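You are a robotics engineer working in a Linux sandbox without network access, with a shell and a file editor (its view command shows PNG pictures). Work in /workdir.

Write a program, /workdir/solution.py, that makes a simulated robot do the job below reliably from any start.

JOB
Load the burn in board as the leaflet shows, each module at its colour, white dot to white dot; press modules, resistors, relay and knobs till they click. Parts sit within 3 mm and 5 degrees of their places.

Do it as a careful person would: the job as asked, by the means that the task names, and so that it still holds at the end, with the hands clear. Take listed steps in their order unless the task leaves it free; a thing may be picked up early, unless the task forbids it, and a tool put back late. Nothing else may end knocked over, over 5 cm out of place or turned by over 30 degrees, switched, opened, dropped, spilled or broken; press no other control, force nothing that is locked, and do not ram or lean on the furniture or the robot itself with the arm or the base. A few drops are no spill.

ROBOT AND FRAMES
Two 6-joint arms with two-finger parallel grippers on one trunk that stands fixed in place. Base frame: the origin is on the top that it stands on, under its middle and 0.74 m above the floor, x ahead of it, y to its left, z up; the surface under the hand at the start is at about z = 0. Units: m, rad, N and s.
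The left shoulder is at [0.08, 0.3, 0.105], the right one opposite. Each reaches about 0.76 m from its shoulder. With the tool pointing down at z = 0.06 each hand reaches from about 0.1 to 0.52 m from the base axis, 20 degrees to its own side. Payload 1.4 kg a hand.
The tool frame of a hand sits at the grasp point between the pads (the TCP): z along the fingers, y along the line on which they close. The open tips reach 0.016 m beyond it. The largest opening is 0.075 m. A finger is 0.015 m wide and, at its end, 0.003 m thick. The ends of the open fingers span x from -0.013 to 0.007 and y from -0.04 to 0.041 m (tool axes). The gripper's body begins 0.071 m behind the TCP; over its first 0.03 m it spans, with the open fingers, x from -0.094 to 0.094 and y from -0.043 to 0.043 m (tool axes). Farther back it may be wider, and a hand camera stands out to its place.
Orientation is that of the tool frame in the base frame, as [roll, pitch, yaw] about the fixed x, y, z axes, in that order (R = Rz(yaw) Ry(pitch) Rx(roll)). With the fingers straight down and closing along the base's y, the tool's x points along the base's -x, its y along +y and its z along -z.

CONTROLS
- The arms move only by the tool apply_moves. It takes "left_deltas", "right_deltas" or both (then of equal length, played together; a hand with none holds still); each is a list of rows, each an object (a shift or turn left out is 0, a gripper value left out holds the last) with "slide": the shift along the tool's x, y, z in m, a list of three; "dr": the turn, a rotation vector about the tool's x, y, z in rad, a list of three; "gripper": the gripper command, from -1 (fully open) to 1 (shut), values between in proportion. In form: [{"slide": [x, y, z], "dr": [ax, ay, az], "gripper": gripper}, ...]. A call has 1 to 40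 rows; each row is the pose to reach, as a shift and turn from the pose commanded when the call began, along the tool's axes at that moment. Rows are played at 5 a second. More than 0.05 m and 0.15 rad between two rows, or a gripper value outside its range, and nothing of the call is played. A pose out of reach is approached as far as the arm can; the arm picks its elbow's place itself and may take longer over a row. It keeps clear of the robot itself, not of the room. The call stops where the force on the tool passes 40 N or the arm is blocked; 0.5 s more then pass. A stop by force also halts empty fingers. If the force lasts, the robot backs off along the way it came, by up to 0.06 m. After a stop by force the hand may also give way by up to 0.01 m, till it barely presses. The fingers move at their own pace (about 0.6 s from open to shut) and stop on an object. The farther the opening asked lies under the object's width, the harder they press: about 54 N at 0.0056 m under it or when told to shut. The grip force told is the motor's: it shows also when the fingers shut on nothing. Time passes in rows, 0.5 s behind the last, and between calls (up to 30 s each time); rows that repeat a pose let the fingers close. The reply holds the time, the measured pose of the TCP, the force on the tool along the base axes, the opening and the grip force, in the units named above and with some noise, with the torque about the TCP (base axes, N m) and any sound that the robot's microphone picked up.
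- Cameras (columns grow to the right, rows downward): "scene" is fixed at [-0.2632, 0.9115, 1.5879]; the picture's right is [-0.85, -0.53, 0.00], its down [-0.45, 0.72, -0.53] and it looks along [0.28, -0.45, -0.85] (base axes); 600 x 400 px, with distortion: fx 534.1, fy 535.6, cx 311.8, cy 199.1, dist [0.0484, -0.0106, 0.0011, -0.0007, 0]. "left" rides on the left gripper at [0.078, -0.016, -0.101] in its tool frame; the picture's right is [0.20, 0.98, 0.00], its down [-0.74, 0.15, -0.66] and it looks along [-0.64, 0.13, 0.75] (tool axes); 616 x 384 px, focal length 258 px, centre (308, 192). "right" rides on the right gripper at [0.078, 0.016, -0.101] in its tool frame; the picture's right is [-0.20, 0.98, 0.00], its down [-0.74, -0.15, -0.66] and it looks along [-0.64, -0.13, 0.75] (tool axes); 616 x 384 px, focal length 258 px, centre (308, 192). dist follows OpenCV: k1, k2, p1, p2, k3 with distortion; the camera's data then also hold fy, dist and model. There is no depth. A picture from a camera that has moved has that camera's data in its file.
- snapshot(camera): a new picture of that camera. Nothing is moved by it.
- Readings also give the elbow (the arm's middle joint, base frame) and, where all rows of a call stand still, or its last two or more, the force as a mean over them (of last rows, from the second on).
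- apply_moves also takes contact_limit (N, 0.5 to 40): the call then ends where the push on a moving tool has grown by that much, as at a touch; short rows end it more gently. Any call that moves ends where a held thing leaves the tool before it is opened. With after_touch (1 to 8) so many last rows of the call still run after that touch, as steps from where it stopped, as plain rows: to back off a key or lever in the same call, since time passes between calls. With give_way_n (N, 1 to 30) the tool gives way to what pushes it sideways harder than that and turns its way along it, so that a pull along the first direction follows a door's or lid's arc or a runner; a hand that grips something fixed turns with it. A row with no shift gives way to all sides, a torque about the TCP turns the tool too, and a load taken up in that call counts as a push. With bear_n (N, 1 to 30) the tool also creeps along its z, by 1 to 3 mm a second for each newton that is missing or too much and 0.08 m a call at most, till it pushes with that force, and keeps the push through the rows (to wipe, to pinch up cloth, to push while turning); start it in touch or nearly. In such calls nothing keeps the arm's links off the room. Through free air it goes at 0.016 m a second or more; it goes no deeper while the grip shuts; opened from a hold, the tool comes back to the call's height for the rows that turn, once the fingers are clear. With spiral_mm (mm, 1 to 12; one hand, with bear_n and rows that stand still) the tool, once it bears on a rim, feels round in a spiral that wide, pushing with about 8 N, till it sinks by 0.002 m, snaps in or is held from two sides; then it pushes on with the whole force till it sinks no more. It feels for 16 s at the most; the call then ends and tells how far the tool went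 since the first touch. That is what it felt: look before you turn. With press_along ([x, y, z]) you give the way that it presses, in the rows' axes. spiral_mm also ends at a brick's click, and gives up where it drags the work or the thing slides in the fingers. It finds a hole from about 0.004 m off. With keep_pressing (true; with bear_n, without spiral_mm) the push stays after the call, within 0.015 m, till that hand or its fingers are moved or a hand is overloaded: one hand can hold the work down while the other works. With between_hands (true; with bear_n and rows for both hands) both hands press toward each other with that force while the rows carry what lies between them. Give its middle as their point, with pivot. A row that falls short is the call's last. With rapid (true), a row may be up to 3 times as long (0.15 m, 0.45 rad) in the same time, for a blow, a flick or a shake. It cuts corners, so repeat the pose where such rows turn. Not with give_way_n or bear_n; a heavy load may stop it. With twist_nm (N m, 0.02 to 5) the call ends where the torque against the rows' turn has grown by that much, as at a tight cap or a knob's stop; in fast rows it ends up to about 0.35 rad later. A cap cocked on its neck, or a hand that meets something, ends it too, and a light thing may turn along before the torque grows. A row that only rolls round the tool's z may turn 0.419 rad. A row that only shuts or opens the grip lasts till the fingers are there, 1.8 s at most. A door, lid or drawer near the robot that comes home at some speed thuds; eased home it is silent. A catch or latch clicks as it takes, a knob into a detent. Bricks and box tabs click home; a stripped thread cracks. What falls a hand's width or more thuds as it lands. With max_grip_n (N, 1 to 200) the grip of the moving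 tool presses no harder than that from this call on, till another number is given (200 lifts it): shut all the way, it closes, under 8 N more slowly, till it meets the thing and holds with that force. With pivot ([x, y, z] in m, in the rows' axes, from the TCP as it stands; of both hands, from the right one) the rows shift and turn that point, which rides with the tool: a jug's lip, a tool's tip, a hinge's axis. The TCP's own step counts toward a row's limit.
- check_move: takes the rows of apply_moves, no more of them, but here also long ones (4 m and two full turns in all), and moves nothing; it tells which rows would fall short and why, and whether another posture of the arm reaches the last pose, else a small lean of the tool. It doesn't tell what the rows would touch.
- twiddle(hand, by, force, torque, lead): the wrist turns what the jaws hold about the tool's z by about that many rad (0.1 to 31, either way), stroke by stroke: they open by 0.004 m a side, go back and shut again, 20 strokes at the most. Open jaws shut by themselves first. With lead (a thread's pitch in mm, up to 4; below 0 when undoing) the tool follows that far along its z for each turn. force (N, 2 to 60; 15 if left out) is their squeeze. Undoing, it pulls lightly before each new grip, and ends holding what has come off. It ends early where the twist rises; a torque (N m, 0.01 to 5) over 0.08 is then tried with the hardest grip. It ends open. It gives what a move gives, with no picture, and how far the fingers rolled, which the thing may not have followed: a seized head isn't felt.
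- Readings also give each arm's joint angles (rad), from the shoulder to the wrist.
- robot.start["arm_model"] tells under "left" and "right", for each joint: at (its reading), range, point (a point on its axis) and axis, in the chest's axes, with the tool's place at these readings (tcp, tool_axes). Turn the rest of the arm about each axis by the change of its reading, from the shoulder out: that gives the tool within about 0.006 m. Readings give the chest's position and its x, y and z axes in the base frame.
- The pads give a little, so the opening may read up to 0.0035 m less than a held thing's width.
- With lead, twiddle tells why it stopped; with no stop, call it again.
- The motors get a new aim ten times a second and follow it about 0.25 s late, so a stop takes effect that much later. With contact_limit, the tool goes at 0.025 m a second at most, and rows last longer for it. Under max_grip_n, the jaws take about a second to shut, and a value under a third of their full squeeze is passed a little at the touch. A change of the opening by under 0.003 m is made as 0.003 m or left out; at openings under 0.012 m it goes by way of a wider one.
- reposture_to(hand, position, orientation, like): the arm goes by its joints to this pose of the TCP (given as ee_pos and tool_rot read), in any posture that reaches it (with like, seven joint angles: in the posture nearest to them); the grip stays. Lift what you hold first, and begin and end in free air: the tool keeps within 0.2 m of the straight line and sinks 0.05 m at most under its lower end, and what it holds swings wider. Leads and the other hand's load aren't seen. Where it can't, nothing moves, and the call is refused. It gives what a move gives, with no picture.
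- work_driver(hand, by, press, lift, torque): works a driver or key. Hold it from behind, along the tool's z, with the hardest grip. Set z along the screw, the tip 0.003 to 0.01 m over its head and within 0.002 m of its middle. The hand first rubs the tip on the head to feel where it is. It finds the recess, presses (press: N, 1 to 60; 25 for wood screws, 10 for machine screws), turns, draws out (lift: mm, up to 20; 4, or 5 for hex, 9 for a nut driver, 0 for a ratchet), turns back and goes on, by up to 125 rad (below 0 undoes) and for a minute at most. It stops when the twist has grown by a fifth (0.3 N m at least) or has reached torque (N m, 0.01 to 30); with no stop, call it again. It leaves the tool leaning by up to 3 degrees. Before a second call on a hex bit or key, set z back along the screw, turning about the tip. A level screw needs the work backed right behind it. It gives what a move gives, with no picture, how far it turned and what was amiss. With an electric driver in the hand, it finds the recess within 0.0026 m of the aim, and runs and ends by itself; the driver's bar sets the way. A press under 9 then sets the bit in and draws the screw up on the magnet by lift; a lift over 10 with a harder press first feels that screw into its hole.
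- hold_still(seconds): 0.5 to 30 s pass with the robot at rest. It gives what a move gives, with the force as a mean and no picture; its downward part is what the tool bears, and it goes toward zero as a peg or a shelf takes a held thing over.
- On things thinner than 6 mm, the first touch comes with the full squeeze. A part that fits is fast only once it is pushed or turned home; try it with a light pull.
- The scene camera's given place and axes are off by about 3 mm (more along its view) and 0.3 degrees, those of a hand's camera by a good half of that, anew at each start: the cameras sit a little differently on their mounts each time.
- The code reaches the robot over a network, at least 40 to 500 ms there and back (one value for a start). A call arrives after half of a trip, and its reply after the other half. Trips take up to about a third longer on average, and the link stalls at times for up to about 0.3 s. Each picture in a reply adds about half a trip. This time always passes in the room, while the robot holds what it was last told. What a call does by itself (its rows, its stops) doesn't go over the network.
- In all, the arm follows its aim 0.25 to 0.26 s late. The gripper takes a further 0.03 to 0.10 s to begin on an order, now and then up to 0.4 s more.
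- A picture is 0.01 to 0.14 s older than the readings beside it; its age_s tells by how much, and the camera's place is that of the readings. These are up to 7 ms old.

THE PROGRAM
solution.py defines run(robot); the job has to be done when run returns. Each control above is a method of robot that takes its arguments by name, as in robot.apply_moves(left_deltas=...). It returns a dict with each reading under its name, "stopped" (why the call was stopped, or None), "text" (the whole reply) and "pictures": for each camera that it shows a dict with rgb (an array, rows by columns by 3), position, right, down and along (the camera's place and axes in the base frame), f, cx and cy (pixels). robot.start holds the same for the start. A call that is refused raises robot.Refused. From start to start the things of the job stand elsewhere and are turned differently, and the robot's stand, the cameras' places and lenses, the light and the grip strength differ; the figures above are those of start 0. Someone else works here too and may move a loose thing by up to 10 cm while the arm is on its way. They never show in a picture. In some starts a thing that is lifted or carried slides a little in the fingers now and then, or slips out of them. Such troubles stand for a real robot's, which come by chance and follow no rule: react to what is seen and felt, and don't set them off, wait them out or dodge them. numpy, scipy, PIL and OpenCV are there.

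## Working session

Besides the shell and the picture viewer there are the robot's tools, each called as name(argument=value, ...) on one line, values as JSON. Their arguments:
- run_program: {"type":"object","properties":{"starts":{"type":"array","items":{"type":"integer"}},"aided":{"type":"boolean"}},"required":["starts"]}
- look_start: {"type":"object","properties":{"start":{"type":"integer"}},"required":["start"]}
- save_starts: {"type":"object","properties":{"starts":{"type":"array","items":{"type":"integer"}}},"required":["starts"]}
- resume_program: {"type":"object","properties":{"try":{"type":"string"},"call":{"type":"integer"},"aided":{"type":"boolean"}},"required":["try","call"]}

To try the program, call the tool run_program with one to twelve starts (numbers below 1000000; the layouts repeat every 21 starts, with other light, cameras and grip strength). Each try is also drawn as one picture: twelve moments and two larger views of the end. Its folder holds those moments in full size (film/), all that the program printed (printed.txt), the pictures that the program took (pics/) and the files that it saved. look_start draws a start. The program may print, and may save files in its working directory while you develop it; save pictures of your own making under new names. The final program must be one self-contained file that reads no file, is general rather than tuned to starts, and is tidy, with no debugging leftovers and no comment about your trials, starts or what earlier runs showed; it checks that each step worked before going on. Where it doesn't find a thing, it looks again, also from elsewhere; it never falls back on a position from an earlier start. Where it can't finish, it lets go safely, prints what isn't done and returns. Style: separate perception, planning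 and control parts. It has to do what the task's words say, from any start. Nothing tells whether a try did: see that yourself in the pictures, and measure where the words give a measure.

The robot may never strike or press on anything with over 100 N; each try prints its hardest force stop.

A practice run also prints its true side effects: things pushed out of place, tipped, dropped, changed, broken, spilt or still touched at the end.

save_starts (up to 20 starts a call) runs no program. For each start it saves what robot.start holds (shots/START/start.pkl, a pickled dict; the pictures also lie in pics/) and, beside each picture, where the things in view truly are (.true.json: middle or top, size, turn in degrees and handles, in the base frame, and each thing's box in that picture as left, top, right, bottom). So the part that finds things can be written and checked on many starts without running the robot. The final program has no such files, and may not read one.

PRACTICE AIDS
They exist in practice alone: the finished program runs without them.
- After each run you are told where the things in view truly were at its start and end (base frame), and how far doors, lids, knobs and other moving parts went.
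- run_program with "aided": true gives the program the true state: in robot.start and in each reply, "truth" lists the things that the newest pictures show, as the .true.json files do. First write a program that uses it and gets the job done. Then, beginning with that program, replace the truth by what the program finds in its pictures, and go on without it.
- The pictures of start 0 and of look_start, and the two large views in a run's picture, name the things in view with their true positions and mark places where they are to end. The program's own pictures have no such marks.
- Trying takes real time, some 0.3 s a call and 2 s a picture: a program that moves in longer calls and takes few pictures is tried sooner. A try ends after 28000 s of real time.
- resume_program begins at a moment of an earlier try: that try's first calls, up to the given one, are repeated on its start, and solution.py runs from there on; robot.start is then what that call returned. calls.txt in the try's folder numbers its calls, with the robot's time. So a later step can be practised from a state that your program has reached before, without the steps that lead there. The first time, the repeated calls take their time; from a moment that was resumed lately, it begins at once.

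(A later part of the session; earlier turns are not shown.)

```bash
cd /workdir; cat src/p5_perceive.py src/p6_paths.py src/p8_arm.py
```

```text
class HandView(View):
    """A picture from a hand's camera, with the readings of its arm."""

    def __init__(self, picture, arm, angles):
        super().__init__(picture, hand=hand_shape(round(arm.opening / MM)), hand_pose=inverse(arm.mount))
        self.hand, self.angles, self.sense, self.opening = arm.hand, angles, arm.sense.copy(), arm.opening
        self.place(arm)

    def place(self, arm):
        """Takes the camera's pose from the arm's present calibration."""
        self.mount = arm.mount
        self.tool = arm.calibration.tool(self.angles, self.sense)
        self.camera = self.tool @ self.mount


def fit_mount(views):
    """Where the camera sits on the tool, from the outline of the open fingers in its pictures."""
    nominal = inverse(CAMERA_MOUNT[views[0].hand])
    prior = adjoint(nominal).T @ spread(*mm(2, 2, 2, 3, 3, 3)) @ adjoint(nominal)
    moves = []
    for view in views:
        bare, fingers = View(view.picture), Shape()
        fingers.edges = hand_shape(round(view.opening / MM, 1)).edges
        fits = [fit_edges(bare, fingers, nominal @ shift(x, y), prior, reaches=(9, 6, 4, 3, 2, 1.5), anchor=nominal)
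                for x, y in mm((0, 0), (0, -2), (0, 2), (-3, 0), (3, 0))]
        best = max(fits, key=lambda fit: fit.quality)
        if best.quality > 0.7:
            moves.append(to_vector(inverse(nominal) @ best.pose))
    return inverse(nominal @ from_vector(np.median(moves, axis=0))) if moves else inverse(nominal)


def bench_grid(cell):
    """Level points all over the bench, in rows along x and columns along y."""
    x, y = np.mgrid[-0.02:0.78:cell, -0.62:0.62:cell]
    return np.stack([x, y, 0 * x], axis=-1)


def from_above(view, colour, grid, height, blur=1.0):
    """A colour's evidence laid on a level grid at this height."""
    local = apply(inverse(view.camera), grid + height * UP)
    return sample(view.evidence(colour, blur), view.pixels(local)) * (local[..., 2] > 0.03)


def camera_doubt(T, shift_sigma, turn_sigma):
    """Moves in the frame of a thing, at T in the camera's frame, that stand for errors of the camera's pose."""
    return adjoint(inverse(T)) @ np.diag([shift_sigma] * 3 + [turn_sigma] * 3)


def fit_board(view, guess, blockers=None, reaches=(4, 3, 2, 1.5)):
    return fit_edges(view, BOARD, guess, spread(*[0.02] * 3, *[0.2] * 3), blockers, reaches)


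def board_is_sure(fit, least=120):
    return fit.quality > 0.62 and fit.count > least


def search_board(view, guess, slack, blockers=None):
    """Fits the board near a guess, in the camera's frame, that may be off by slack times a few millimetres."""
    root = np.hstack([np.diag([2 * MM, 2 * MM, 0, 0, 0, 0.006])[:, [0, 1, 5]], camera_doubt(guess, MM, 0.007)]) * slack
    rng, best = np.random.default_rng(0), fit_board(view, guess, blockers)
    for attempt in range(6):
        if best.quality > 0.72:
            break
        start = guess @ from_vector(root @ rng.standard_normal(9) * 0.7 * (attempt > 0))
        near = search_pose(view, BOARD, start, root, rounds=12, count=160, blurs=(5, 3, 2, 1))
        best = max(best, fit_board(view, near, blockers, (5, 4, 3, 2, 1.5, 1.5)), key=lambda fit: fit.quality)
    if slack > 2 and board_is_sure(best):
        others = [fit_board(view, best.pose @ shift(x), blockers, (2, 1.5)) for x in (COLUMNS[:2] - COLUMNS[1::-1])]
        best = max([best] + others, key=lambda fit: fit.quality)
    return best


def find_board(view):
    """Seeks the board all over the bench in one picture; gives its fit, or None."""
    cell, size = 6 * MM, 29
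    grid = bench_grid(cell)
    seen = {colour: from_above(view, colour, grid, BOARD_TOP, 2.0).astype(np.float32) for colour in BOARD.patches}
    peaks = []
    for yaw in np.arange(0, 360, 6) * DEG:
        score = 0
        for colour, patches in BOARD.patches.items():
            cells = np.round(apply(turn(2, yaw), patches[:, :3])[:, :2] / cell).astype(int) + size
            kernel = np.zeros((2 * size + 1, 2 * size + 1), np.float32)
            np.add.at(kernel, tuple(cells.T), 1)
            score = score + cv2.filter2D(seen[colour], -1, kernel, borderType=cv2.BORDER_CONSTANT)
        peaks.append((score.max(), *grid.reshape(-1, 3)[score.argmax(), :2], yaw))
    best = max(peaks)
    if best[0] < 0.12 * sum(len(patches) for patches in BOARD.patches.values()):
        return None
    opposite = max(peak for peak in peaks if np.cos(peak[3] - best[3]) < -0.9)
    fits = [search_board(view, inverse(view.camera) @ planar(x, y, yaw, BOARD_TOP), 4) for _, x, y, yaw in (best, opposite)]
    best = max(fits, key=lambda fit: fit.quality)
    return best if best.quality > 0.7 and best.count > 400 else None


def sighting(view, fit):
    """What a fit of the board tells about its arm, allowing for what the arm's model cannot hold."""
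    seen = view.mount @ fit.pose
    doubt = camera_doubt(seen, 0.4 * MM, 0.0015)
    covariance = 4 * np.linalg.inv(fit.information + spread(*[0.1] * 6)) + doubt @ doubt.T
    return Sighting(view.hand, view.angles, view.sense, seen, np.linalg.inv(np.linalg.cholesky(covariance)))


# ======================================================================================
# Planning: clearance, routes and places to look from
# ======================================================================================

class Terrain:
    """How high things stand, on a grid of 1 mm, and the same with everything widened by a margin."""

    CORNER = np.array([-0.15, -0.8])
    CELLS = np.array([1000, 1600])

    def __init__(self, ground=None):
        self.heights = np.zeros(self.CELLS, np.float32) if ground is None else ground.heights.copy()
        self.widened = {}

    def add(self, shape, T):
        for corners, planes in zip(shape.hulls, moved_planes(shape.planes, T)):
            corners = apply(T, corners)
            cells = np.round((corners[:, :2] - self.CORNER) / MM).astype(np.int32)
            low, high = np.clip(cells.min(0), 0, self.CELLS - 1), np.clip(cells.max(0) + 1, 1, self.CELLS)
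            inside = np.zeros(high - low, np.uint8)
            cv2.fillConvexPoly(inside, cv2.convexHull(np.ascontiguousarray((cells - low)[:, ::-1], np.int32)), 1)
            x, y = (np.arange(a, b) * MM + origin for a, b, origin in zip(low, high, self.CORNER))
            top = np.full(inside.shape, corners[:, 2].max())
            for a, b, c, d in planes[(planes[:, 2] > 0.1) & (planes[:, 2] < 0.9999)]:
                top = np.minimum(top, -(a * x[:, None] + b * y + d) / c)
            window = self.heights[low[0]:high[0], low[1]:high[1]]
            np.maximum(window, top * inside, out=window, casting="unsafe")
        self.widened = {}
        return self

    def height(self, points, margin_mm=0):
        """The greatest height within an even number of millimetres of each point."""
        if margin_mm not in self.widened:
            start = max((m for m in self.widened if m < margin_mm), default=0)
            heights = self.widened.get(start, self.heights)
            for element in (cv2.MORPH_RECT, cv2.MORPH_CROSS):
                heights = cv2.dilate(heights, cv2.getStructuringElement(element, (3, 3)), iterations=(margin_mm - start) // 2)
            self.widened[margin_mm] = heights
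        cells = np.clip(np.nan_to_num((points[..., :2] - self.CORNER) / MM + 0.5), 0, self.CELLS - 1).astype(np.int32)
        return self.widened[margin_mm][cells[..., 0], cells[..., 1]]

    def clears(self, points, beside_mm, above_mm):
        """Whether all points of each set keep these distances from everything."""
        return (points[..., 2] > self.height(points, beside_mm) + above_mm * MM).all(-1)


def surface_points(corners, spacing):
    """Points all over a convex solid, about this far apart."""
    points = [corners]
    for a, b, c in corners[ConvexHull(corners).simplices]:
        n = int(max(np.linalg.norm(b - a), np.linalg.norm(c - a), np.linalg.norm(c - b)) / spacing * 1.5) + 1
        u, v = (np.array(np.triu_indices(n + 1)) / n)[..., None]
        points.append(a + u * (b - a) + (1 - v) * (c - a))
    points = np.vstack(points)
    return points[np.unique(np.round(points / spacing), axis=0, return_index=True)[1]]


@lru_cache(maxsize=None)
def hand_points(hand, opening_mm):
    """Points on the fingers' ends, and points on the rest of the hand with its camera."""
    tip_a, root_a, base_a, tip_b, root_b, base_b, body = hand_shape(opening_mm).hulls
    camera = apply(CAMERA_MOUNT[hand], mm(*itertools.product((-21, 21), (-21, 21), (-23, 2))))
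    ends = np.vstack([surface_points(tip, 4 * MM) for tip in (tip_a, tip_b)])
    rest = [surface_points(solid, 13 * MM) for solid in (root_a, base_a, root_b, base_b, body, camera)]
    return ends, np.vstack(rest)


@lru_cache(maxsize=None)
def part_points(kind):
    return np.vstack([surface_points(corners, 6 * MM) for corners in kind.shape.hulls])


# Room to keep, in mm: beside and above the fingers' ends, then beside and above the rest of the hand.
TIGHT, SNUG, ROOMY, FREE = (2, 1, 6, 3), (4, 1, 10, 4), (6, 4, 12, 8), (16, 15, 20, 18)


@dataclass
class Outfit:
    """What an arm moves about: its hand at an opening and the points, in the tool's frame, of what it holds."""
    calibration: Calibration
    opening: float = WIDEST
    load: np.ndarray = field(default_factory=lambda: np.zeros((0, 3)))

    def clears(self, terrain, angles, room, tools=None):
        """For a stack of joint angles: whether they are allowed and leave this room."""
        hand = self.calibration.hand
        good = joint_room(angles) > 0.01
        tools = self.calibration.tool(angles) if tools is None else tools
        ends, rest = hand_points(hand, round(self.opening / MM))
        joints = chain(hand, angles)[1]
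        wrist = np.stack([joints[:, 3], joints[:, 4], (joints[:, 2] + joints[:, 3] * 2) / 3,
                          (tools @ (-0.044, 0, -0.12, 1))[:, :3]], axis=1)
        good[good] = terrain.clears(wrist[good], 50, 45)
        good[good] = terrain.clears(apply(tools[good], np.vstack([ends, self.load])), *room[:2])
        good[good] = terrain.clears(apply(tools[good], rest), *room[2:])
        return good


def effort(angles):
    """A measure of how long a change of the joint angles takes."""
    return np.linalg.norm(angles * (1.3, 1.3, 1.0, 0.7, 0.7, 0.6), axis=-1)


def joint_line(a, b, step=0.02):
    return np.linspace(a, b, int(effort(b - a) / step) + 2)


def tool_line(calibration, start, end, step=2 * MM):
    """Joint angles along the straight way between two tool poses."""
    distance, angle = gap(start, end)
    return calibration.angles(between(start, end, np.linspace(0, 1, int(max(distance, angle * 0.15) / step) + 2)))


def raised(calibration, angles):
    """Poses above the given one, some drawn in as well, each tipped no more than the wrist needs."""
    tool = calibration.tool(angles)
    frame = pose(turn(2, angles[0])[:3, :3], tool[:3, 3])
    options = [angles]
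    for lift, back in [(0.02, 0), (0.04, 0), (0.07, 0), (0.11, 0), (0.16, 0), (0.05, 0.06), (0.1, 0.12), (0.15, 0.2)]:
        tips = np.array([0, 8, -8, 16, -16, 24, 32, 45]) * DEG
        solved = calibration.angles(frame @ shift(-back, 0, lift) @ turn(1, -tips) @ inverse(frame) @ tool)
        options += list(solved[joint_room(solved) > 0.03][:1])
    return options


def plan_route(terrain, outfit, start, goal):
    """A short clear way between two sets of joint angles, closely spaced, or None."""
    corners = mm((0, -40, 15), (0, 40, 15), (-94, 0, -60), (94, 0, -90))
    ends = [apply(outfit.calibration.tool(a), corners) for a in (start, goal)]

    def is_clear(a, b):
        line = joint_line(a, b)
        tools = outfit.calibration.tool(line)
        away = np.minimum(*(np.linalg.norm(apply(tools, corners) - end, axis=2).max(1) for end in ends))
        return all(outfit.clears(terrain, line[part], room, tools[part]).all() for room, part in
                   ((FREE, away >= 0.04), (ROOMY, (away >= 0.018) & (away < 0.04)), (TIGHT, (away > 0.006) & (away < 0.018))))

    firsts = [a for a in raised(outfit.calibration, start) if is_clear(start, a)]
    lasts = [a for a in raised(outfit.calibration, goal) if is_clear(a, goal)]
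    routes = [np.array([start, a, b, goal]) for a in firsts for b in lasts]
    routes.sort(key=lambda route: effort(np.diff(route, axis=0)).sum())
    for route in routes:
        if is_clear(route[1], route[2]):
            return np.vstack([joint_line(a, b) for a, b in zip(route, route[1:])])
    return None


class Lookouts:
    """Postures of one arm from which its camera looks down on the bench."""

    def __init__(self, hand, view):
        rng = np.random.default_rng(1)
        angles = rng.uniform((-1.5, -0.7, 0.6, 0.3, -0.8, -1.95), (1.5, 1.2, 2.3, 1.45, 0.8, 1.95), (60000, 6))
        tools = chain(hand, angles)[0]
        cameras = tools @ CAMERA_MOUNT[hand]
        x, y, z = tools[:, :3, 3].T
        good = (z > 0.06) & (z < 0.33) & (x > 0.1) & (y * SIDE[hand] > -0.08) & (y * SIDE[hand] < 0.56)
        good &= (tools[:, 2, 2] < -0.6) & (cameras[:, 2, 2] < -0.45)
        self.angles = angles[good][:2500]
        self.view = view
        self.zone = cv2.erode(view.free, np.ones((21, 21)))

    def detail(self, calibration, points, normal=UP):
        """Pixels per mm with which each posture sees each point of a face; 0 where it does not."""
        cameras = calibration.tool(self.angles) @ CAMERA_MOUNT[calibration.hand]
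        local = apply(inverse(cameras), points).astype(np.float32)
        distance = np.linalg.norm(local, axis=2)
        facing = -np.einsum("vpi,vi->vp", local, normal @ cameras[:, :3, :3]) / distance
        shown = sample(self.zone, self.view.pixels(local)) * (local[..., 2] > 0.05) * (facing > 0.45)
        return shown * self.view.focal[0] * MM / distance * np.sqrt(np.maximum(facing, 0))


# ======================================================================================
# Control: one arm
# ======================================================================================

class Trouble(Exception):
    """A step did not go as planned."""


def read_pose(reply, hand):
    return pose(Rotation.from_euler("xyz", reply[hand + "_tool_rot"]).as_matrix(), reply[hand + "_ee_pos"])


class Arm:
    """Moves one arm through its joints, making up for their friction and their softness."""

    STIFFNESS = np.array([80.0, 80, 80, 10, 10, 10])
    JERK = np.array([2.0, 3, 3, 2.5, 2.5, 2.5]) * 1e-3
    BACKLASH = 3e-3

    def __init__(self, robot, hand):
        self.robot, self.hand = robot, hand
        self.calibration = Calibration(hand)
        self.friction = np.array([6.5, 17, 16, 12.5, 13, 10.5]) * 1e-3
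        self.sag = np.array([0, -2, -3, 0, 0, 0]) * 1e-3
        self.angles = joint_angles(hand, read_pose(robot.start, hand))
        self.sense = np.zeros(6)
        self.command = None
        self.mounts = []
        self.mount = CAMERA_MOUNT[hand]
        self.clicks = 0
        self.read(robot.start)

    @property
    def tool(self):
        return self.calibration.tool(self.angles, self.sense)

    def read(self, reply, by_way_of=()):
        self.reading = read_pose(reply, self.hand)
        for angles in [*by_way_of, joint_angles(self.hand, self.reading)]:
            self.sense = np.clip(self.sense + (angles - self.angles) / self.BACKLASH, -1, 1)
            self.angles = angles
        self.opening = reply[self.hand + "_opening"]
        self.force = np.array(reply.get(self.hand + "_mean force", reply[self.hand + "_ft_force"]))
        self.clicks += any("click" in str(value) for name, value in reply.items() if "sound" in name)

    def snapshot(self):
        """A picture from the hand's camera."""
        picture = self.robot.snapshot(camera=self.hand)["pictures"][self.hand]
        told = camera_pose(picture)
        self.mounts.append(to_vector(inverse(self.reading @ CAMERA_MOUNT[self.hand]) @ told))
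        given = CAMERA_MOUNT[self.hand] @ from_vector(np.median(self.mounts, axis=0))
        return HandView(picture, self, joint_angles(self.hand, told @ inverse(given)))

    def take_command(self):
        """Sets the commanded pose to the present one, so that it is known. The hand must be in free air."""
        reading = chain(self.hand, np.clip(self.angles, JOINT_LOW + 0.02, JOINT_HIGH - 0.02))[0]
        self.read(self.robot.reposture_to(hand=self.hand, position=reading[:3, 3].tolist(),
                                          orientation=Rotation.from_matrix(reading[:3, :3]).as_euler("xyz").tolist()))
        self.command = joint_angles(self.hand, reading)

    def send(self, commands, opening=None, by_way_of=()):
        """Plays a row for each set of commanded joint angles."""
        commands = np.clip(commands, JOINT_LOW + 0.003, JOINT_HIGH - 0.003)
        for first in range(0, len(commands), 40):
            batch = commands[first:first + 40]
            moves = to_vector(inverse(chain(self.hand, self.command)[0]) @ chain(self.hand, batch)[0])
            rows = [{"slide": move[:3].tolist(), "dr": move[3:].tolist()} for move in moves]
            if opening is not None:
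                rows[0]["gripper"] = float(np.clip(1 - 2 * opening / WIDEST, -1, 1))
            reply = self.robot.apply_moves(**{self.hand + "_deltas": rows})
            short = [value for name, value in reply.items() if "out of reach" in name]
            if reply["stopped"] or short:
                self.read(reply)
                self.command = self.angles.copy()
                raise Trouble(f"the {self.hand} arm stopped: {reply['stopped'] or short}")
            self.read(reply, by_way_of if first + 40 >= len(commands) else ())
            self.command = batch[-1]

    def lead(self, direction):
        """How far the command has to run ahead of the joints for them to turn this way."""
        return self.sag + self.friction * direction

    def follow(self, path, pace=1.0, opening=None, rest=1):
        """Goes along closely spaced joint angles and eases to a stop; a pace of 1 is the fastest."""
        directions, direction = [], np.zeros(6)
        for step in np.diff(path, axis=0):
            share = np.abs(step) / max(np.abs(step).max(), 1e-9)
            direction = np.where(share > 0, np.sign(step) * np.minimum(share * 40, 1), direction)
            directions.append(direction)
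        commands = path[1:] + self.lead(np.array(directions))
        commands = np.vstack([self.command, path[0] + self.lead(0.7 * directions[0]), commands])
        tools = chain(self.hand, commands)[0]
        distance, angle = gap(tools[:-1], tools[1:])
        planned = chain(self.hand, path)[0]
        travel, swing = gap(planned[:-1], planned[1:])
        slow = np.r_[0, np.maximum(travel / 0.04, swing / 0.12)] / pace
        rows = np.r_[0, np.cumsum(np.maximum(np.maximum(distance / 0.044, angle / 0.135), slow) + 1e-9)]
        braking = min(1.0, rows[-1] / 2)
        count = int(np.ceil(rows[-1] + braking))
        times = np.arange(1, count + 1) * (rows[-1] + braking) / count
        late = np.maximum(times - (rows[-1] - braking), 0)
        marks = times - late ** 2 / (4 * braking)
        commands = np.array([np.interp(marks, rows, joint) for joint in commands.T]).T
        self.send(np.vstack([commands, commands[[-1] * rest]]), opening, path[1:-1])

    def nudge(self, change):
        """Turns some joints a little and leaves the others without strain."""
        direction = np.sign(change)
        change = change - self.calibration.terms[2] * (direction - self.sense) * np.abs(direction)
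        ahead = (self.command - self.angles - self.sag) * direction
        lead = self.sag + direction * np.maximum(self.friction, ahead)
        self.send(np.tile(self.angles + change + lead, (2, 1)))

    def settle(self, target, points, tolerance, tries=6, upward=0.5):
        """Steers until points that ride with the tool are within tolerance of where the target puts them.

        Every joint that turns jerks a little, so each step uses only those that are worth it.
        """
        weights = np.array([1, 1, upward])
        lever = (self.tool @ (0, 0, -0.2, 1))[:3]
        for _ in range(tries):
            tool = self.tool
            now = apply(tool, points)
            miss = (apply(target, points) - now) * weights
            twist = to_vector(target @ inverse(tool))[3:] * 0.02
            if np.linalg.norm(miss, axis=1).max() < tolerance:
                return True
            J = (point_jacobian(self.hand, self.angles, now) * weights).swapaxes(1, 2).reshape(-1, 6)
            J = np.vstack([J / len(points) ** 0.5, chain(self.hand, self.angles)[2].T * 0.02])
            wanted = np.r_[miss.ravel() / len(points) ** 0.5, twist]
            options = []
            for used in itertools.product((0, 1), repeat=6):
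                change = np.linalg.solve((J * used).T @ (J * used) + np.eye(6) * 1e-4, (J * used).T @ wanted)
                left = np.square(wanted - J @ change).sum() + np.square(J * used * self.JERK).sum()
                options.append((left, change))
            self.nudge(min(options[1:], key=lambda option: option[0])[1])
        return False
```

```bash
cd /workdir; cat src/dev.py src/devwrap.py src/exp5.py src/fake.py mk.sh tmp/m.py tmp/z.py src/explib.py
```

```text
import sys,pickle,cv2,numpy as np,time,glob
sys.path.insert(0,'/workdir/src')
import explib as X
np.set_printoptions(precision=4,suppress=True,linewidth=200)
for _f in sorted(glob.glob('/workdir/src/p[0-9]*.py')): exec(compile(open(_f).read(),_f,'exec'))
rot_z=lambda a:turn(2,a)
def snaps(run): return [e for e in pickle.load(open(f'/workdir/runs/{run}/log.pkl','rb')) if e['kind']=='snap']
def draw(view,items,sc=2,crop=None,gamma=1):
    im=view.picture['rgb'][...,::-1]
    im=(255*(np.clip(im,0,255)/255.)**(1/gamma)).astype(np.uint8)
    im=cv2.resize(im,None,fx=sc,fy=sc,interpolation=cv2.INTER_CUBIC)
    for it in items:
        shape,T=it[:2];col=it[2] if len(it)>2 else (0,255,255)
        e=visible_edges(view,shape,T,it[3] if len(it)>3 else None)
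        for u in view.pixels(apply(T,e[:,:3])):
            cv2.circle(im,tuple(int(x) for x in ((u+.5)*sc-.5)*16),8 if sc<4 else 14,col,-1,cv2.LINE_AA,4)
    if crop is not None:
        x,y,w,h=[int(v*sc) for v in crop];P=int(300*sc);im=np.pad(im,((P,P),(P,P),(0,0)))[max(0,P+y-h):P+y+h,max(0,P+x-w):P+x+w]
    return cv2.rotate(im,cv2.ROTATE_180)
def tile(ims,cols,out):
    ims=list(ims);H=max(i.shape[0] for i in ims);W=max(i.shape[1] for i in ims)
    ims=[np.pad(i,((0,H-i.shape[0]),(0,W-i.shape[1]),(0,0))) for i in ims]
    while len(ims)%cols: ims.append(np.zeros_like(ims[0]))
    cv2.imwrite(out,np.vstack([np.hstack(ims[i:i+cols]) for i in range(0,len(ims),cols)]))
def label(im,t):
    im=np.ascontiguousarray(im);cv2.putText(im,t,(3,14),0,.45,(0,0,0),3);cv2.putText(im,t,(3,14),0,.45,(255,255,255),1);return im
def tune(build,P,obs,names=None,reaches=(3,3,2,2,1.5,1.5,1.5),damp=.05,verbose=True):
    """obs: list of dict(v=view,T=pose,prior=info,anchor=pose or None,arg=extra for build,blockers)"""
    P=dict(P);names=names or list(P)
    for reach in reaches:
        H=np.eye(len(names))*damp;g=np.zeros(len(names));res={};qs=[];cache={}
        for o in obs:
            arg=o.get('arg',())
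            if arg not in cache:
                B=build(P,*arg);base=B.edges[:,:3].copy()
                dP=np.stack([(build({**P,n:P[n]+.01},*arg).edges[:,:3]-base)/.01 for n in names],-1)
                B.edges[:,16]=B.edges[:,16]+np.arange(len(base))*100;cache[arg]=B,dP
            B,dP=cache[arg];v=o['v'];anchor=o.setdefault('anchor',o['T'])
            f=fit_edges(v,B,o['T'],o['prior'],o.get('blockers'),reaches=(reach,reach),anchor=anchor);o['T']=T=f.pose;qs.append(f.quality);o['q']=f.quality
            e=visible_edges(v,B,T,o.get('blockers'));idx=(e[:,16]//100).astype(int);tag=(e[:,16]%100).astype(int)
            if len(e)<12: continue
            found,n,st=measure_edges(v,e,T,reach)
            miss=((found-v.pixels(apply(T,e[:,:3])))*n).sum(1)
            w=ramp(st,3,14)/(1+(miss/(.35*reach))**2)**2/(.8*reach)**2
            J=edge_jacobian(v,e[:,:3],n,T);Jp=np.einsum('ni,nik->nk',J[:,:3],dP[idx])
            A=np.linalg.inv(J.T@(J*w[:,None])+o['prior']);C=Jp.T@(J*w[:,None])
            H+=Jp.T@(Jp*w[:,None])-C@A@C.T;g+=Jp.T@(w*miss)-C@A@(J.T@(w*miss)-o['prior']@to_vector(inverse(anchor)@T))
            for t in set(tag): res.setdefault(t,[]).append(np.c_[miss,st][tag==t])
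        for n,x in zip(names,np.linalg.solve(H,g)): P[n]+=x*1.2
    if verbose:
        print('quality',np.round(qs,2));print({n:round(float(x),2) for n,x in P.items()})
        for t,r in sorted(res.items()):
            r=np.vstack(r);print(t,len(r),'med %.2f medabs %.2f strength %.0f'%(np.median(r[:,0]),np.median(abs(r[:,0])),np.median(r[:,1])),end='; ')
        print()
    return P


# ---- development logging (not part of the final program) ----
import pickle as _pickle, time as _time, traceback as _tb
_LOG = []
def _note(kind, **k): _LOG.append(dict(kind=kind, **k))
class _Robot:
    def __init__(s, r): s._r = r; s.start = r.start; s.Refused = r.Refused; s.n = 0; s.t = 0; s.pics = 0
    def __getattr__(s, name):
        f = getattr(s._r, name)
        def call(**k):
            s.n += 1
            try: r = f(**k)
            except s.Refused as e:
                print('   REFUSED', name, e); _note('refused', name=name, args=k, text=str(e)); raise
            c = {a: b for a, b in r.items() if a not in ('pictures',)}
            c['pictures'] = {a: dict(p, rgb=cv2.imencode('.png', p['rgb'])[1]) for a, p in (r.get('pictures') or {}).items()}
            s.pics += len(c['pictures']); s.t = r.get('time_s', s.t)
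            odd = {a: b for a, b in r.items() if not a.startswith(('left_', 'right_', 'chest', 'time', 'text', 'truth', 'pictures', 'taken', 'left joints allow', 'right joints allow')) and b}
            if odd: print('   call', s.n, name, odd)
            _note('call', name=name, args=k, reply=c, n=s.n)
            return r
        return call
_run = run
_snapshot = Arm.snapshot
def _snap(arm):
    v = _snapshot(arm); v.n = arm.robot.n
    _note('view', n=v.n, hand=v.hand, angles=v.angles, sense=v.sense, opening=v.opening, mount=v.mount, terms=arm.calibration.terms.copy())
    return v
Arm.snapshot = _snap
_send = Arm.send
def _sendlog(arm, commands, *a, **k):
    before = dict(angles=arm.angles.copy(), command=arm.command.copy(), sense=arm.sense.copy())
    try: _send(arm, commands, *a, **k)
    finally: _note('send', n=arm.robot.n, hand=arm.hand, before=before, commands=np.array(commands), angles=arm.angles.copy(), force=arm.force, by=_tb.extract_stack()[-2].name)
Arm.send = _sendlog
def run(robot):
    global _R
    np.set_printoptions(precision=2, suppress=True, linewidth=200)
    _R = _Robot(robot); t = _time.process_time()
    try: _run(_R)
    except Exception: print(_tb.format_exc()); raise
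    finally:
        print('calls', _R.n, 'pictures', _R.pics, 'sim', _R.t, 'cpu %.0f' % (_time.process_time() - t))
        _pickle.dump(dict(start=robot.start, log=_LOG), open('log.pkl', 'wb'))


def run(robot):
    arms = {hand: Arm(robot, hand) for hand in HANDS}
    terrain = Terrain().add(fixtures_shape(), np.eye(4)).add(unknown_shape(), np.eye(4))
    views, sightings, board = [], [], None
    cells = bench_grid(0.025).reshape(-1, 3)
    cells = cells[(np.abs(cells[:, 1]) < 0.55) & (cells[:, 0] > 0.04) & (cells[:, 0] < 0.72) & ((cells[:, 0] < 0.56) | (np.abs(cells[:, 1]) > 0.22))]
    seen = np.zeros(len(cells))
    def go(arm, goal):
        path = plan_route(terrain, Outfit(arm.calibration), arm.angles, goal)
        if path is None: print('no route'); return False
        arm.follow(path, rest=2); return True
    for hand in HANDS: arms[hand].take_command()
    park = {h: np.array([0.9 * SIDE[h], -0.25, 1.45, 1.3, 0, 0]) for h in HANDS}
    go(arms['right'], park['right'])
    for hand in HANDS:
        arm = arms[hand]
        look = Lookouts(hand, HandView(robot.start['pictures'][hand], arm, arm.angles))
        ok = Outfit(arm.calibration).clears(terrain, look.angles, FREE)
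        used = []
        def shoot(merit):
            for k in np.argsort(-np.where(ok, merit, -1e9))[:10]:
                if go(arm, look.angles[k]): break
            used.append(look.angles[k]); views.append(arm.snapshot()); return k
        centre = np.exp(-np.square((cells[:, :2] - (0.34, 0)) / (0.12, 0.16)).sum(1))
        detail = np.minimum(look.detail(arm.calibration, cells), 0.8)
        count = 0
        for attempt in range(9):
            points = cells if board is None else apply(board, BOARD.patches['green'][::12, :3])
            merit = detail @ centre if board is None else np.minimum(look.detail(arm.calibration, points), 1.0).sum(1)
            merit = merit / merit[ok].max()
            for a in used: merit = merit * (1 - np.exp(-np.square((look.angles - a) * (1, 1, 1, 1, 1.5, 0.7)).sum(1) / 1.0))
            k = shoot(merit - 0.04 * effort(look.angles - arm.angles)); v = views[-1]
            seen = np.maximum(seen, detail[k])
            fit = None if board is None else search_board(v, inverse(v.camera) @ board, 4 if count < 2 else 2)
            if fit is None or not board_is_sure(fit, 300): fit = find_board(v)
            print(hand, 'board', fit and (round(fit.quality, 2), fit.count), arm.angles)
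            if fit:
                sightings.append(sighting(v, fit)); count += 1
                board = calibrate({h: arms[h].calibration for h in HANDS}, sightings, v.camera @ fit.pose if board is None else board)
            if count == 4: break
        mine = np.where(cells[:, 1] * SIDE[hand] > -0.05, 1, 0.2)
        for attempt in range(7):
            gain = np.maximum(detail - seen, 0) ** 2 @ mine
            if gain[ok].max() < 1.5: break
            k = shoot(gain / gain[ok].max() - 0.04 * effort(look.angles - arm.angles))
            seen = np.maximum(seen, detail[k]); print('cover', gain[k], (seen[mine == 1] > 0.5).mean(), arm.angles)
        rng = np.random.default_rng(int(abs(robot.start['left_ee_pos'][2]) * 1e5))
        for spot in range(2):
            while True:
                T = planar(rng.uniform(.25, .4), rng.uniform(-.02, .2) * SIDE[hand], rng.uniform(-2.5, 2.5), .1) @ DOWN @ turn(1, rng.uniform(-.3, .3))
                a = arm.calibration.angles(T)
                if joint_room(a) > .1 and Outfit(arm.calibration).clears(terrain, a[None], FREE)[0] and go(arm, a): break
            pts = mm((13, 20, 22), (-13, -20, 22), (13, -20, 22), (-13, 20, 22))
            for rep in range(2):
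                n = robot.n; e0 = np.abs(apply(T, pts) - apply(arm.tool, pts)).max(0) * 1e3
                r = arm.settle(T, pts, 0.6 * MM); print('settle', e0, r, robot.n - n, np.abs(apply(T, pts) - apply(arm.tool, pts)).max(0) * 1e3)
                T2 = shift(0, 0, -0.008) @ T
                arm.follow(tool_line(arm.calibration, arm.tool, T2) - arm.calibration.angles(arm.tool) + arm.angles, pace=0.15); T = T2
        go(arm, park[hand])
    print(board)
"""offline stand-in: ideal arm, blank pictures; checks row limits"""
import numpy as np,pickle
class Fake:
    class Refused(Exception): pass
    def __init__(s,G,start=0):
        s.G=G;s.start=pickle.load(open(f'/workdir/shots/{start}/start.pkl','rb'));s.T={h:G['read_pose'](s.start,h) for h in('left','right')};s.r=dict(s.start);s.rows=0
    def reply(s):
        for h,T in s.T.items(): s.r[h+'_ee_pos']=T[:3,3];s.r[h+'_tool_rot']=s.G['Rotation'].from_matrix(T[:3,:3]).as_euler('xyz')
        s.r['time_s']=s.rows*.2;return dict(s.r,pictures={},arm_model=None)
    def reposture_to(s,hand,position,orientation):
        s.T[hand]=s.G['pose'](s.G['Rotation'].from_euler('xyz',orientation).as_matrix(),position);return s.reply()
    def apply_moves(s,**k):
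        for key,rows in k.items():
            h=key.split('_')[0];P=s.G['from_vector']([[0]*6]+[r['slide']+r['dr'] for r in rows]);d,a=s.G['gap'](P[:-1],P[1:])
            assert d.max()<.05 and a.max()<.15 and len(rows)<=40,(d,a)
            s.T[h]=s.T[h]@P[-1];s.rows+=len(rows)+2.5
        return s.reply()
    def snapshot(s,camera):
        C=s.T[camera]@s.G['CAMERA_MOUNT'][camera]
        return dict(pictures={camera:dict(s.start['pictures'][camera],position=C[:3,3],right=C[:3,0],down=C[:3,1],along=C[:3,2])})
if __name__=='__main__':
    import os;os.chdir('/workdir/tmp');G={'__name__':'__main__'};exec(compile(open('/workdir/solution.py').read(),'solution.py','exec'),G);G['run'](Fake(G))
#!/bin/bash
# mk.sh [extra main]  -> solution.py with development logging
cd /workdir; cat src/p[0-9]*.py $@ src/devwrap.py > solution.py; python -c "import ast;ast.parse(open('solution.py').read())"
import cv2,numpy as np,sys
# usage: m.py out cols scale rot files...
out,cols,sc,rot=sys.argv[1],int(sys.argv[2]),float(sys.argv[3]),int(sys.argv[4])
ims=[]
for f in sys.argv[5:]:
    im=cv2.imread(f)
    if rot: im=cv2.rotate(im,cv2.ROTATE_180)
    im=cv2.resize(im,None,fx=sc,fy=sc,interpolation=cv2.INTER_CUBIC)
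    cv2.putText(im,f.split('/')[-1],(5,18),0,0.6,(0,255,255),2)
    ims.append(im)
H=max(i.shape[0] for i in ims);W=max(i.shape[1] for i in ims)
ims=[np.pad(i,((0,H-i.shape[0]),(0,W-i.shape[1]),(0,0))) for i in ims]
while len(ims)%cols: ims.append(np.zeros_like(ims[0]))
cv2.imwrite(out,np.vstack([np.hstack(ims[i:i+cols]) for i in range(0,len(ims),cols)]))
import cv2,numpy as np,sys,glob
# z.py out cols scale  file:cx:cy:halfw:halfh ... (coords in 180-rotated picture)
out,cols,sc=sys.argv[1],int(sys.argv[2]),float(sys.argv[3])
ims=[]
for a in sys.argv[4:]:
    f,*v=a.split(':');cx,cy,w,h=map(int,v[:4]);g=float(v[4]) if len(v)>4 else 1
    im=cv2.rotate(cv2.imread(glob.glob(f)[0]),cv2.ROTATE_180)
    im=np.pad(im,((200,200),(200,200),(0,0)))[200+cy-h:200+cy+h,200+cx-w:200+cx+w]
    im=(255*(im/255.)**(1/g)).astype(np.uint8)
    ims.append(cv2.resize(im,None,fx=sc,fy=sc,interpolation=cv2.INTER_CUBIC))
H=max(i.shape[0] for i in ims);W=max(i.shape[1] for i in ims)
ims=[np.pad(i,((0,H-i.shape[0]),(0,W-i.shape[1]),(0,0))) for i in ims]
while len(ims)%cols: ims.append(np.zeros_like(ims[0]))
cv2.imwrite(out,np.vstack([np.hstack(ims[i:i+cols]) for i in range(0,len(ims),cols)]))
import numpy as np, pickle, time
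from scipy.spatial.transform import Rotation as Ro
def Rx(a): c,s=np.cos(a),np.sin(a); return np.array([[1,0,0],[0,c,-s],[0,s,c]])
def Ry(a): c,s=np.cos(a),np.sin(a); return np.array([[c,0,s],[0,1,0],[-s,0,c]])
def Rz(a): c,s=np.cos(a),np.sin(a); return np.array([[c,-s,0],[s,c,0],[0,0,1]])
def Rm(rpy): return Rz(rpy[2])@Ry(rpy[1])@Rx(rpy[0])
DOWN=np.diag([-1,1,-1.])
D=np.pi/180
SIDE={'left':1,'right':-1}
L1=0.264;L2=np.hypot(.245,.06);A2=np.arctan2(.06,.245)
LO=np.array([-2.5,-1.53,0.035,-1.535,-1.535,-2.059]);HI=np.array([2.5,2.059,3.054,1.535,1.535,2.059])
def toa(h,q):
    s=SIDE[h]; return np.array([-s*q[0],q[1],q[3],q[4],s*(q[5]-np.pi/2),s*q[6]])
def frames(h,a):
    o=np.array([.06,.3*SIDE[h],.105]);R1=Rz(a[0]);p2=o+R1@[.02,0,0]
    R2=R1@Ry(a[1]);p3=p2+R2@[0,0,L1]
    R3=R2@Ry(a[2]-np.pi/2);p4=p3+R3@[.245,0,.06]
    R4=R3@Ry(a[3]-np.pi/2);p5=p4+R4@[0,0,-.074]
    R5=R4@Rx(a[4]);R6=R5@Rz(a[5])
    p=p5+R6@[-.044,0,-.1663]
    return R6@DOWN,p,np.array([o,p2,p3,p4,p5,p5]),np.array([[0,0,1],R1[:,1],R1[:,1],R1[:,1],R4[:,0],R5[:,2]])
def fk(h,a): return frames(h,a)[:2]
def jac(h,a):
    R,p,P,A=frames(h,a); return np.vstack([np.cross(A,p-P).T,A.T])
def ik(h,R,p,margin=0.0):
    R6=R@DOWN; w=p-R6@[-.044,0,-.1663]-[.06,.3*SIDE[h],.105]
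    a1=np.arctan2(w[1],w[0]); M=Rz(-a1)@R6
    a5=np.arcsin(np.clip(-M[1,2],-1,1));ph=np.arctan2(M[0,2],M[2,2]);a6=np.arctan2(M[1,0],M[1,1])
    r=np.hypot(w[0],w[1])-.02+.074*np.sin(ph);z=w[2]+.074*np.cos(ph)
    c=(r*r+z*z-L1*L1-L2*L2)/(2*L1*L2)
    if abs(c)>1: return None
    e=np.arccos(c);a2=np.arctan2(r,z)-np.arctan2(L2*np.sin(e),L1+L2*c)
    a3=e+A2;a4=ph-a2-a3+np.pi
    a=np.array([a1,a2,a3,a4,a5,a6])
    if (a<LO+margin).any() or (a>HI-margin).any(): return None
    return a
def down(yaw,pitch=0,roll=0):
    "pitch>0: fingers lean away from camera side"
    return Rz(yaw*D)@Ry(-pitch*D)@Rx(roll*D)@DOWN
def meas(h,r):
    R=Rm(r[h+'_tool_rot']);p=np.array(r[h+'_ee_pos'])
    return R,p
class Arm:
    def __init__(s,robot,h,log):
        s.r=robot;s.h=h;s.log=log
        s.R,s.p=down(0),np.array([.40,.295*SIDE[h],.12])
        s.last=robot.reposture_to(hand=h,position=list(s.p),orientation=list(Ro.from_matrix(s.R).as_euler('xyz')))
        s.a=ik(h,s.R,s.p); s.note('reposture')
    def note(s,kind):
        r=dict(s.last); s.log.append(dict(kind=kind,h=s.h,cmd=s.a.copy(),r=r))
    def play(s,As,grip=None,hold=0,**k):
        rows=[]
        for a in As:
            R,p=fk(s.h,a)
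            rows.append({'slide':[float(x) for x in s.R.T@(p-s.p)],'dr':[float(x) for x in Ro.from_matrix(s.R.T@R).as_rotvec()]})
            if grip is not None: rows[-1]['gripper']=grip
        rows+=[rows[-1]]*hold
        s.last=s.r.apply_moves(**{s.h+'_deltas':rows},**k)
        s.a=np.array(As[-1]);s.R,s.p=fk(s.h,s.a);s.note('move')
        odd=[(k,v) for k,v in s.last.items() if 'reach' in k or 'sound' in k or (k=='stopped' and v)]
        if odd: print(s.h,odd)
        return s.last
    def goa(s,a,v=0.04,hold=2,**k):
        R,p=fk(s.h,a)
        n=int(max(np.linalg.norm(p-s.p)/v,np.abs(a-s.a).sum()/0.14*(0.04/v)))+1
        As=[s.a+(a-s.a)*i/n for i in range(1,n+1)]
        while len(As)>30: s.play(As[:30],**k); As=As[30:]
        return s.play(As,hold=hold,**k)
    def go(s,p,R,v=0.04,hold=2,**k):
        p=np.array(p,float);a=ik(s.h,R,p,0.02)
        if a is None: print('no ik',s.h,p); return None
        w=Ro.from_matrix(s.R.T@R).as_rotvec()
        n=int(max(np.linalg.norm(p-s.p)/v,np.linalg.norm(w)/0.12))+1
        As=[ik(s.h,s.R@Ro.from_rotvec(w*i/n).as_matrix(),s.p+(p-s.p)*i/n,0.005) for i in range(1,n+1)]
        if any(x is None for x in As) or n>36: return s.goa(a,v,hold,**k)
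        return s.play(As,hold=hold,**k)
    def snap(s,cam=None,tag=''):
        r=s.r.snapshot(camera=cam or s.h)
        s.log.append(dict(kind='snap',h=s.h,cam=cam or s.h,cmd=s.a.copy(),r=dict(s.last),pic=r['pictures'][cam or s.h],truth=r.get('truth'),tag=tag,keys=list(r.keys())))
        return r
```

run_program(starts=[0,5], aided=true)

```text
start 0: the program ran to its end; ended at 195 s after 86 calls; force stops 0; side effects: none; picture: runs/008_start0/film.png
truly, at the start (base frame, m): heat sink middle [0.271, -0.348, 0.011], turned -157.0 degrees; heat sink middle [0.442, -0.337, 0.011], turned -89.0 degrees; red hybrid module middle [0.348, 0.325, 0.015], turned -90.0 degrees; blue hybrid module middle [0.184, 0.153, 0.009], turned 128.0 degrees; blue hybrid module middle [0.411, 0.325, 0.015], turned 90.0 degrees; red hybrid module middle [0.411, 0.267, 0.015], turned -90.0 degrees; blue hybrid module middle [0.49, 0.243, 0.015], turned 8.0 degrees; red hybrid module middle [0.474, 0.325, 0.015], turned 90.0 degrees; blue hybrid module middle [0.208, 0.387, 0.009], turned -56.0 degrees; red hybrid module middle [0.3, 0.299, 0.015], turned 176.0 degrees; load resistor middle [0.561, 0.415, 0.006], turned -4.0 degrees; load resistor middle [0.361, 0.424, 0.009], turned 107.0 degrees; load resistor middle [0.212, 0.458, 0.006], turned 32.0 degrees; load resistor middle [0.382, 0.228, 0.01], turned -159.0 degrees; push knob middle [0.324, -0.217, 0.009], turned 124.0 degrees; push knob middle [0.338, -0.122, 0.009], turned 104.0 degrees
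truly, at the end (base frame, m): heat sink middle [0.271, -0.348, 0.011], turned -157.0 degrees; heat sink middle [0.442, -0.337, 0.011], turned -89.0 degrees; blue hybrid module middle [0.184, 0.153, 0.009], turned 128.0 degrees; blue hybrid module middle [0.49, 0.243, 0.015], turned 8.0 degrees; red hybrid module middle [0.474, 0.325, 0.015], turned 90.0 degrees; blue hybrid module middle [0.208, 0.387, 0.009], turned -56.0 degrees; red hybrid module middle [0.3, 0.299, 0.015], turned 176.0 degrees; load resistor middle [0.561, 0.415, 0.006], turned -4.0 degrees; load resistor middle [0.361, 0.424, 0.009], turned 107.0 degrees; load resistor middle [0.212, 0.458, 0.006], turned 32.0 degrees; load resistor middle [0.382, 0.228, 0.01], turned -159.0 degrees; push knob middle [0.324, -0.217, 0.009], turned 124.0 degrees; push knob middle [0.338, -0.122, 0.009], turned 104.0 degrees; push knob middle [0.414, -0.134, 0.009], turned -15.0 degrees; push knob middle [0.301, -0.099, 0.009], turned -84.0 degrees; relay middle [0.486, 0.009, 0.011], turned -152.0 degrees
left board (0.87, 1273) [-0.61  0.19  1.48  1.15 -0.44  0.63]
left board (0.9, 1267) [-1.22  0.45  1.49  1.25  0.66 -1.79]
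left board (0.83, 969) [-0.46 -0.31  2.09  0.76 -0.13 -1.61]
left board (0.87, 1008) [-0.48 -0.09  2.21  0.34 -0.34  1.44]
cover 89.96095418844025 0.5859106529209622 [ 0.04 -0.05  1.87  1.3   0.36 -1.48]
cover 37.79840278998271 0.711340206185567 [-0.97 -0.33  1.94  1.29 -0.33  0.85]
cover 30.437917721185073 0.8419243986254296 [-0.34  0.01  2.07  1.12  0.65 -1.82]
cover 11.296216088135868 0.9089347079037801 [ 0.37  0.32  1.75  0.97 -0.68  1.18]
cover 5.62816889732059 0.9312714776632303 [ 0.49 -0.42  2.25  1.41  0.57 -0.91]
cover 5.162905873197346 0.9759450171821306 [ 0.66  0.41  1.51  0.78 -0.56  1.95]
cover 3.9945059864126446 0.9879725085910653 [-0.94  0.61  1.09  1.25  0.57 -1.8 ]
settle [0.72 1.29 1.13] True 1 [0.15 0.13 0.88]
settle [0.55 0.12 1.26] True 2 [0.38 0.21 0.43]
settle [1.25 0.22 0.28] True 3 [0.5  0.23 0.15]
settle [0.17 1.3  0.46] True 4 [0.29 0.32 0.75]
right board (0.87, 1155) [ 0.68  0.54  1.23  1.07  0.57 -0.13]
right board (0.9, 1212) [ 1.38  0.57  1.31  1.39 -0.69  1.22]
right board (0.87, 1322) [ 1.21 -0.32  2.21  0.41 -0.43  1.91]
right board (0.87, 1405) [ 0.64 -0.27  2.01  0.7   0.42 -1.84]
cover 56.102227571166594 0.6701030927835051 [-0.11  0.15  1.78  1.08 -0.54  1.68]
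cover 21.24319153754969 0.7852233676975945 [-0.58 -0.35  2.16  1.3   0.25 -0.17]
cover 9.030742263739375 0.9140893470790378 [-0.56  0.22  1.59  0.92  0.59 -1.3 ]
cover 4.8668975777039565 0.9587628865979382 [-0.46 -0.48  2.21  1.4   0.61 -0.73]
cover 1.526022327392857 0.9621993127147767 [-1.12  0.01  1.81  1.3   0.32 -0.2 ]
settle [0.86 0.24 2.89] True 1 [0.33 0.35 0.24]
settle [0.21 0.82 1.84] False 6 [0.68 0.15 1.13]
settle [1.32 1.69 4.68] True 5 [0.41 0.14 0.57]
settle [1.08 1.76 0.23] False 6 [0.82 0.02 0.29]
[[-0.04  1.    0.    0.35]
 [-1.   -0.04  0.    0.06]
 [ 0.    0.    1.    0.02]
 [ 0.    0.    0.    1.  ]]
calls 86 pictures 20 sim 195.3 cpu 10

start 5: the program ran to its end; ended at 191 s after 84 calls; force stops 0; side effects: none; picture: runs/008_start5/film.png
truly, at the start (base frame, m): heat sink middle [0.313, -0.17, 0.011], turned -6.0 degrees; heat sink middle [0.343, -0.268, 0.011], turned 2.0 degrees; red hybrid module middle [0.344, 0.29, 0.015], turned -65.0 degrees; blue hybrid module middle [0.2, 0.181, 0.009], turned 55.0 degrees; blue hybrid module middle [0.411, 0.275, 0.015], turned 90.0 degrees; red hybrid module middle [0.404, 0.192, 0.015], turned -142.0 degrees; blue hybrid module middle [0.505, 0.144, 0.009], turned -8.0 degrees; red hybrid module middle [0.474, 0.275, 0.015], turned 90.0 degrees; blue hybrid module middle [0.237, 0.366, 0.012], turned -102.0 degrees; red hybrid module middle [0.348, 0.217, 0.015], turned -90.0 degrees; load resistor middle [0.618, 0.356, 0.006], turned -95.0 degrees; load resistor middle [0.43, 0.394, 0.006], turned 123.0 degrees; load resistor middle [0.287, 0.179, 0.01], turned -26.0 degrees; load resistor middle [0.532, 0.337, 0.006], turned 104.0 degrees; push knob middle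 [0.195, -0.352, 0.009], turned 26.0 degrees; push knob middle [0.26, -0.395, 0.009], turned -86.0 degrees
truly, at the end (base frame, m): heat sink middle [0.313, -0.17, 0.011], turned -6.0 degrees; heat sink middle [0.343, -0.268, 0.011], turned 2.0 degrees; red hybrid module middle [0.344, 0.29, 0.015], turned -65.0 degrees; blue hybrid module middle [0.2, 0.181, 0.009], turned 55.0 degrees; blue hybrid module middle [0.411, 0.275, 0.015], turned 90.0 degrees; red hybrid module middle [0.404, 0.192, 0.015], turned -142.0 degrees; blue hybrid module middle [0.505, 0.144, 0.009], turned -8.0 degrees; red hybrid module middle [0.474, 0.275, 0.015], turned 90.0 degrees; blue hybrid module middle [0.237, 0.366, 0.012], turned -102.0 degrees; red hybrid module middle [0.348, 0.217, 0.015], turned -90.0 degrees; load resistor middle [0.618, 0.356, 0.006], turned -95.0 degrees; load resistor middle [0.43, 0.394, 0.006], turned 123.0 degrees; load resistor middle [0.287, 0.179, 0.01], turned -26.0 degrees; load resistor middle [0.532, 0.337, 0.006], turned 104.0 degrees; push knob middle [0.195, -0.352, 0.009], turned 26.0 degrees; push knob middle [0.26, -0.395, 0.009], turned -86.0 degrees
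left board (0.81, 1230) [-0.6   0.19  1.48  1.16 -0.44  0.62]
left board (0.85, 1247) [-1.31  0.18  1.86  1.31  0.75 -1.56]
left board (0.72, 883) [-0.61  0.22  1.63  0.93 -0.2  -1.75]
left board (0.85, 1170) [-0.37 -0.09  2.25  0.33 -0.56  1.85]
cover 77.28808617663483 0.6219931271477663 [ 0.02  0.37  1.5   1.23  0.45 -1.7 ]
cover 40.868847994211976 0.7422680412371134 [-0.97 -0.33  1.94  1.27 -0.33  0.85]
cover 35.78900564115801 0.8951890034364262 [-0.34  0.01  2.07  1.12  0.66 -1.82]
cover 14.24256733251297 0.9484536082474226 [ 0.02  0.17  1.79  0.94 -0.42  1.55]
cover 7.40086669183464 0.9604810996563574 [-0.94  0.61  1.08  1.26  0.58 -1.81]
cover 6.1949662325456725 0.9879725085910653 [ 0.48 -0.41  2.26  1.41  0.6  -0.9 ]
cover 2.155679372541538 0.9965635738831615 [-0.72 -0.4   2.24  1.43  0.45 -0.78]
settle [0.58 1.02 1.06] True 4 [0.36 0.23 0.78]
settle [0.8  2.85 2.82] True 3 [0.09 0.18 0.9 ]
settle [1.12 0.5  0.36] True 5 [0.2  0.42 0.8 ]
settle [2.55 0.57 1.88] False 6 [0.38 0.54 0.16]
right board (0.75, 1115) [ 0.8   0.3   1.36  1.26  0.07 -0.43]
right board (0.7, 847) [0.73 0.42 1.39 1.01 0.23 1.85]
right board (0.75, 1057) [ 1.2  -0.31  2.21  0.41 -0.42  1.91]
right board (0.77, 1191) [ 1.33  0.43  1.17  1.37 -0.72  1.42]
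cover 56.102227571166594 0.6357388316151202 [-0.11  0.15  1.78  1.08 -0.55  1.68]
cover 22.67888858390721 0.7783505154639175 [-0.59 -0.35  2.16  1.3   0.25 -0.16]
cover 9.127275494119717 0.9072164948453608 [-0.56  0.22  1.59  0.92  0.59 -1.3 ]
cover 5.541426321092668 0.9587628865979382 [-0.46 -0.48  2.2   1.41  0.61 -0.74]
cover 1.8081368785865675 0.9828178694158075 [ 0.01  0.07  1.92  0.72  0.41 -1.85]
cover 1.526022327392857 0.9862542955326461 [-1.12  0.    1.81  1.3   0.32 -0.21]
settle [0.64 1.03 1.97] True 2 [0.53 0.43 0.07]
settle [0.52 0.24 1.26] True 1 [0.2  0.2  0.18]
settle [0.23 0.57 0.88] True 3 [0.39 0.21 0.85]
settle [0.46 0.22 0.63] True 0 [0.46 0.22 0.63]
[[ 0.01  1.    0.    0.34]
 [-1.    0.01  0.    0.02]
 [ 0.    0.    1.    0.02]
 [ 0.    0.    0.    1.  ]]
calls 84 pictures 21 sim 191.2 cpu 10
```

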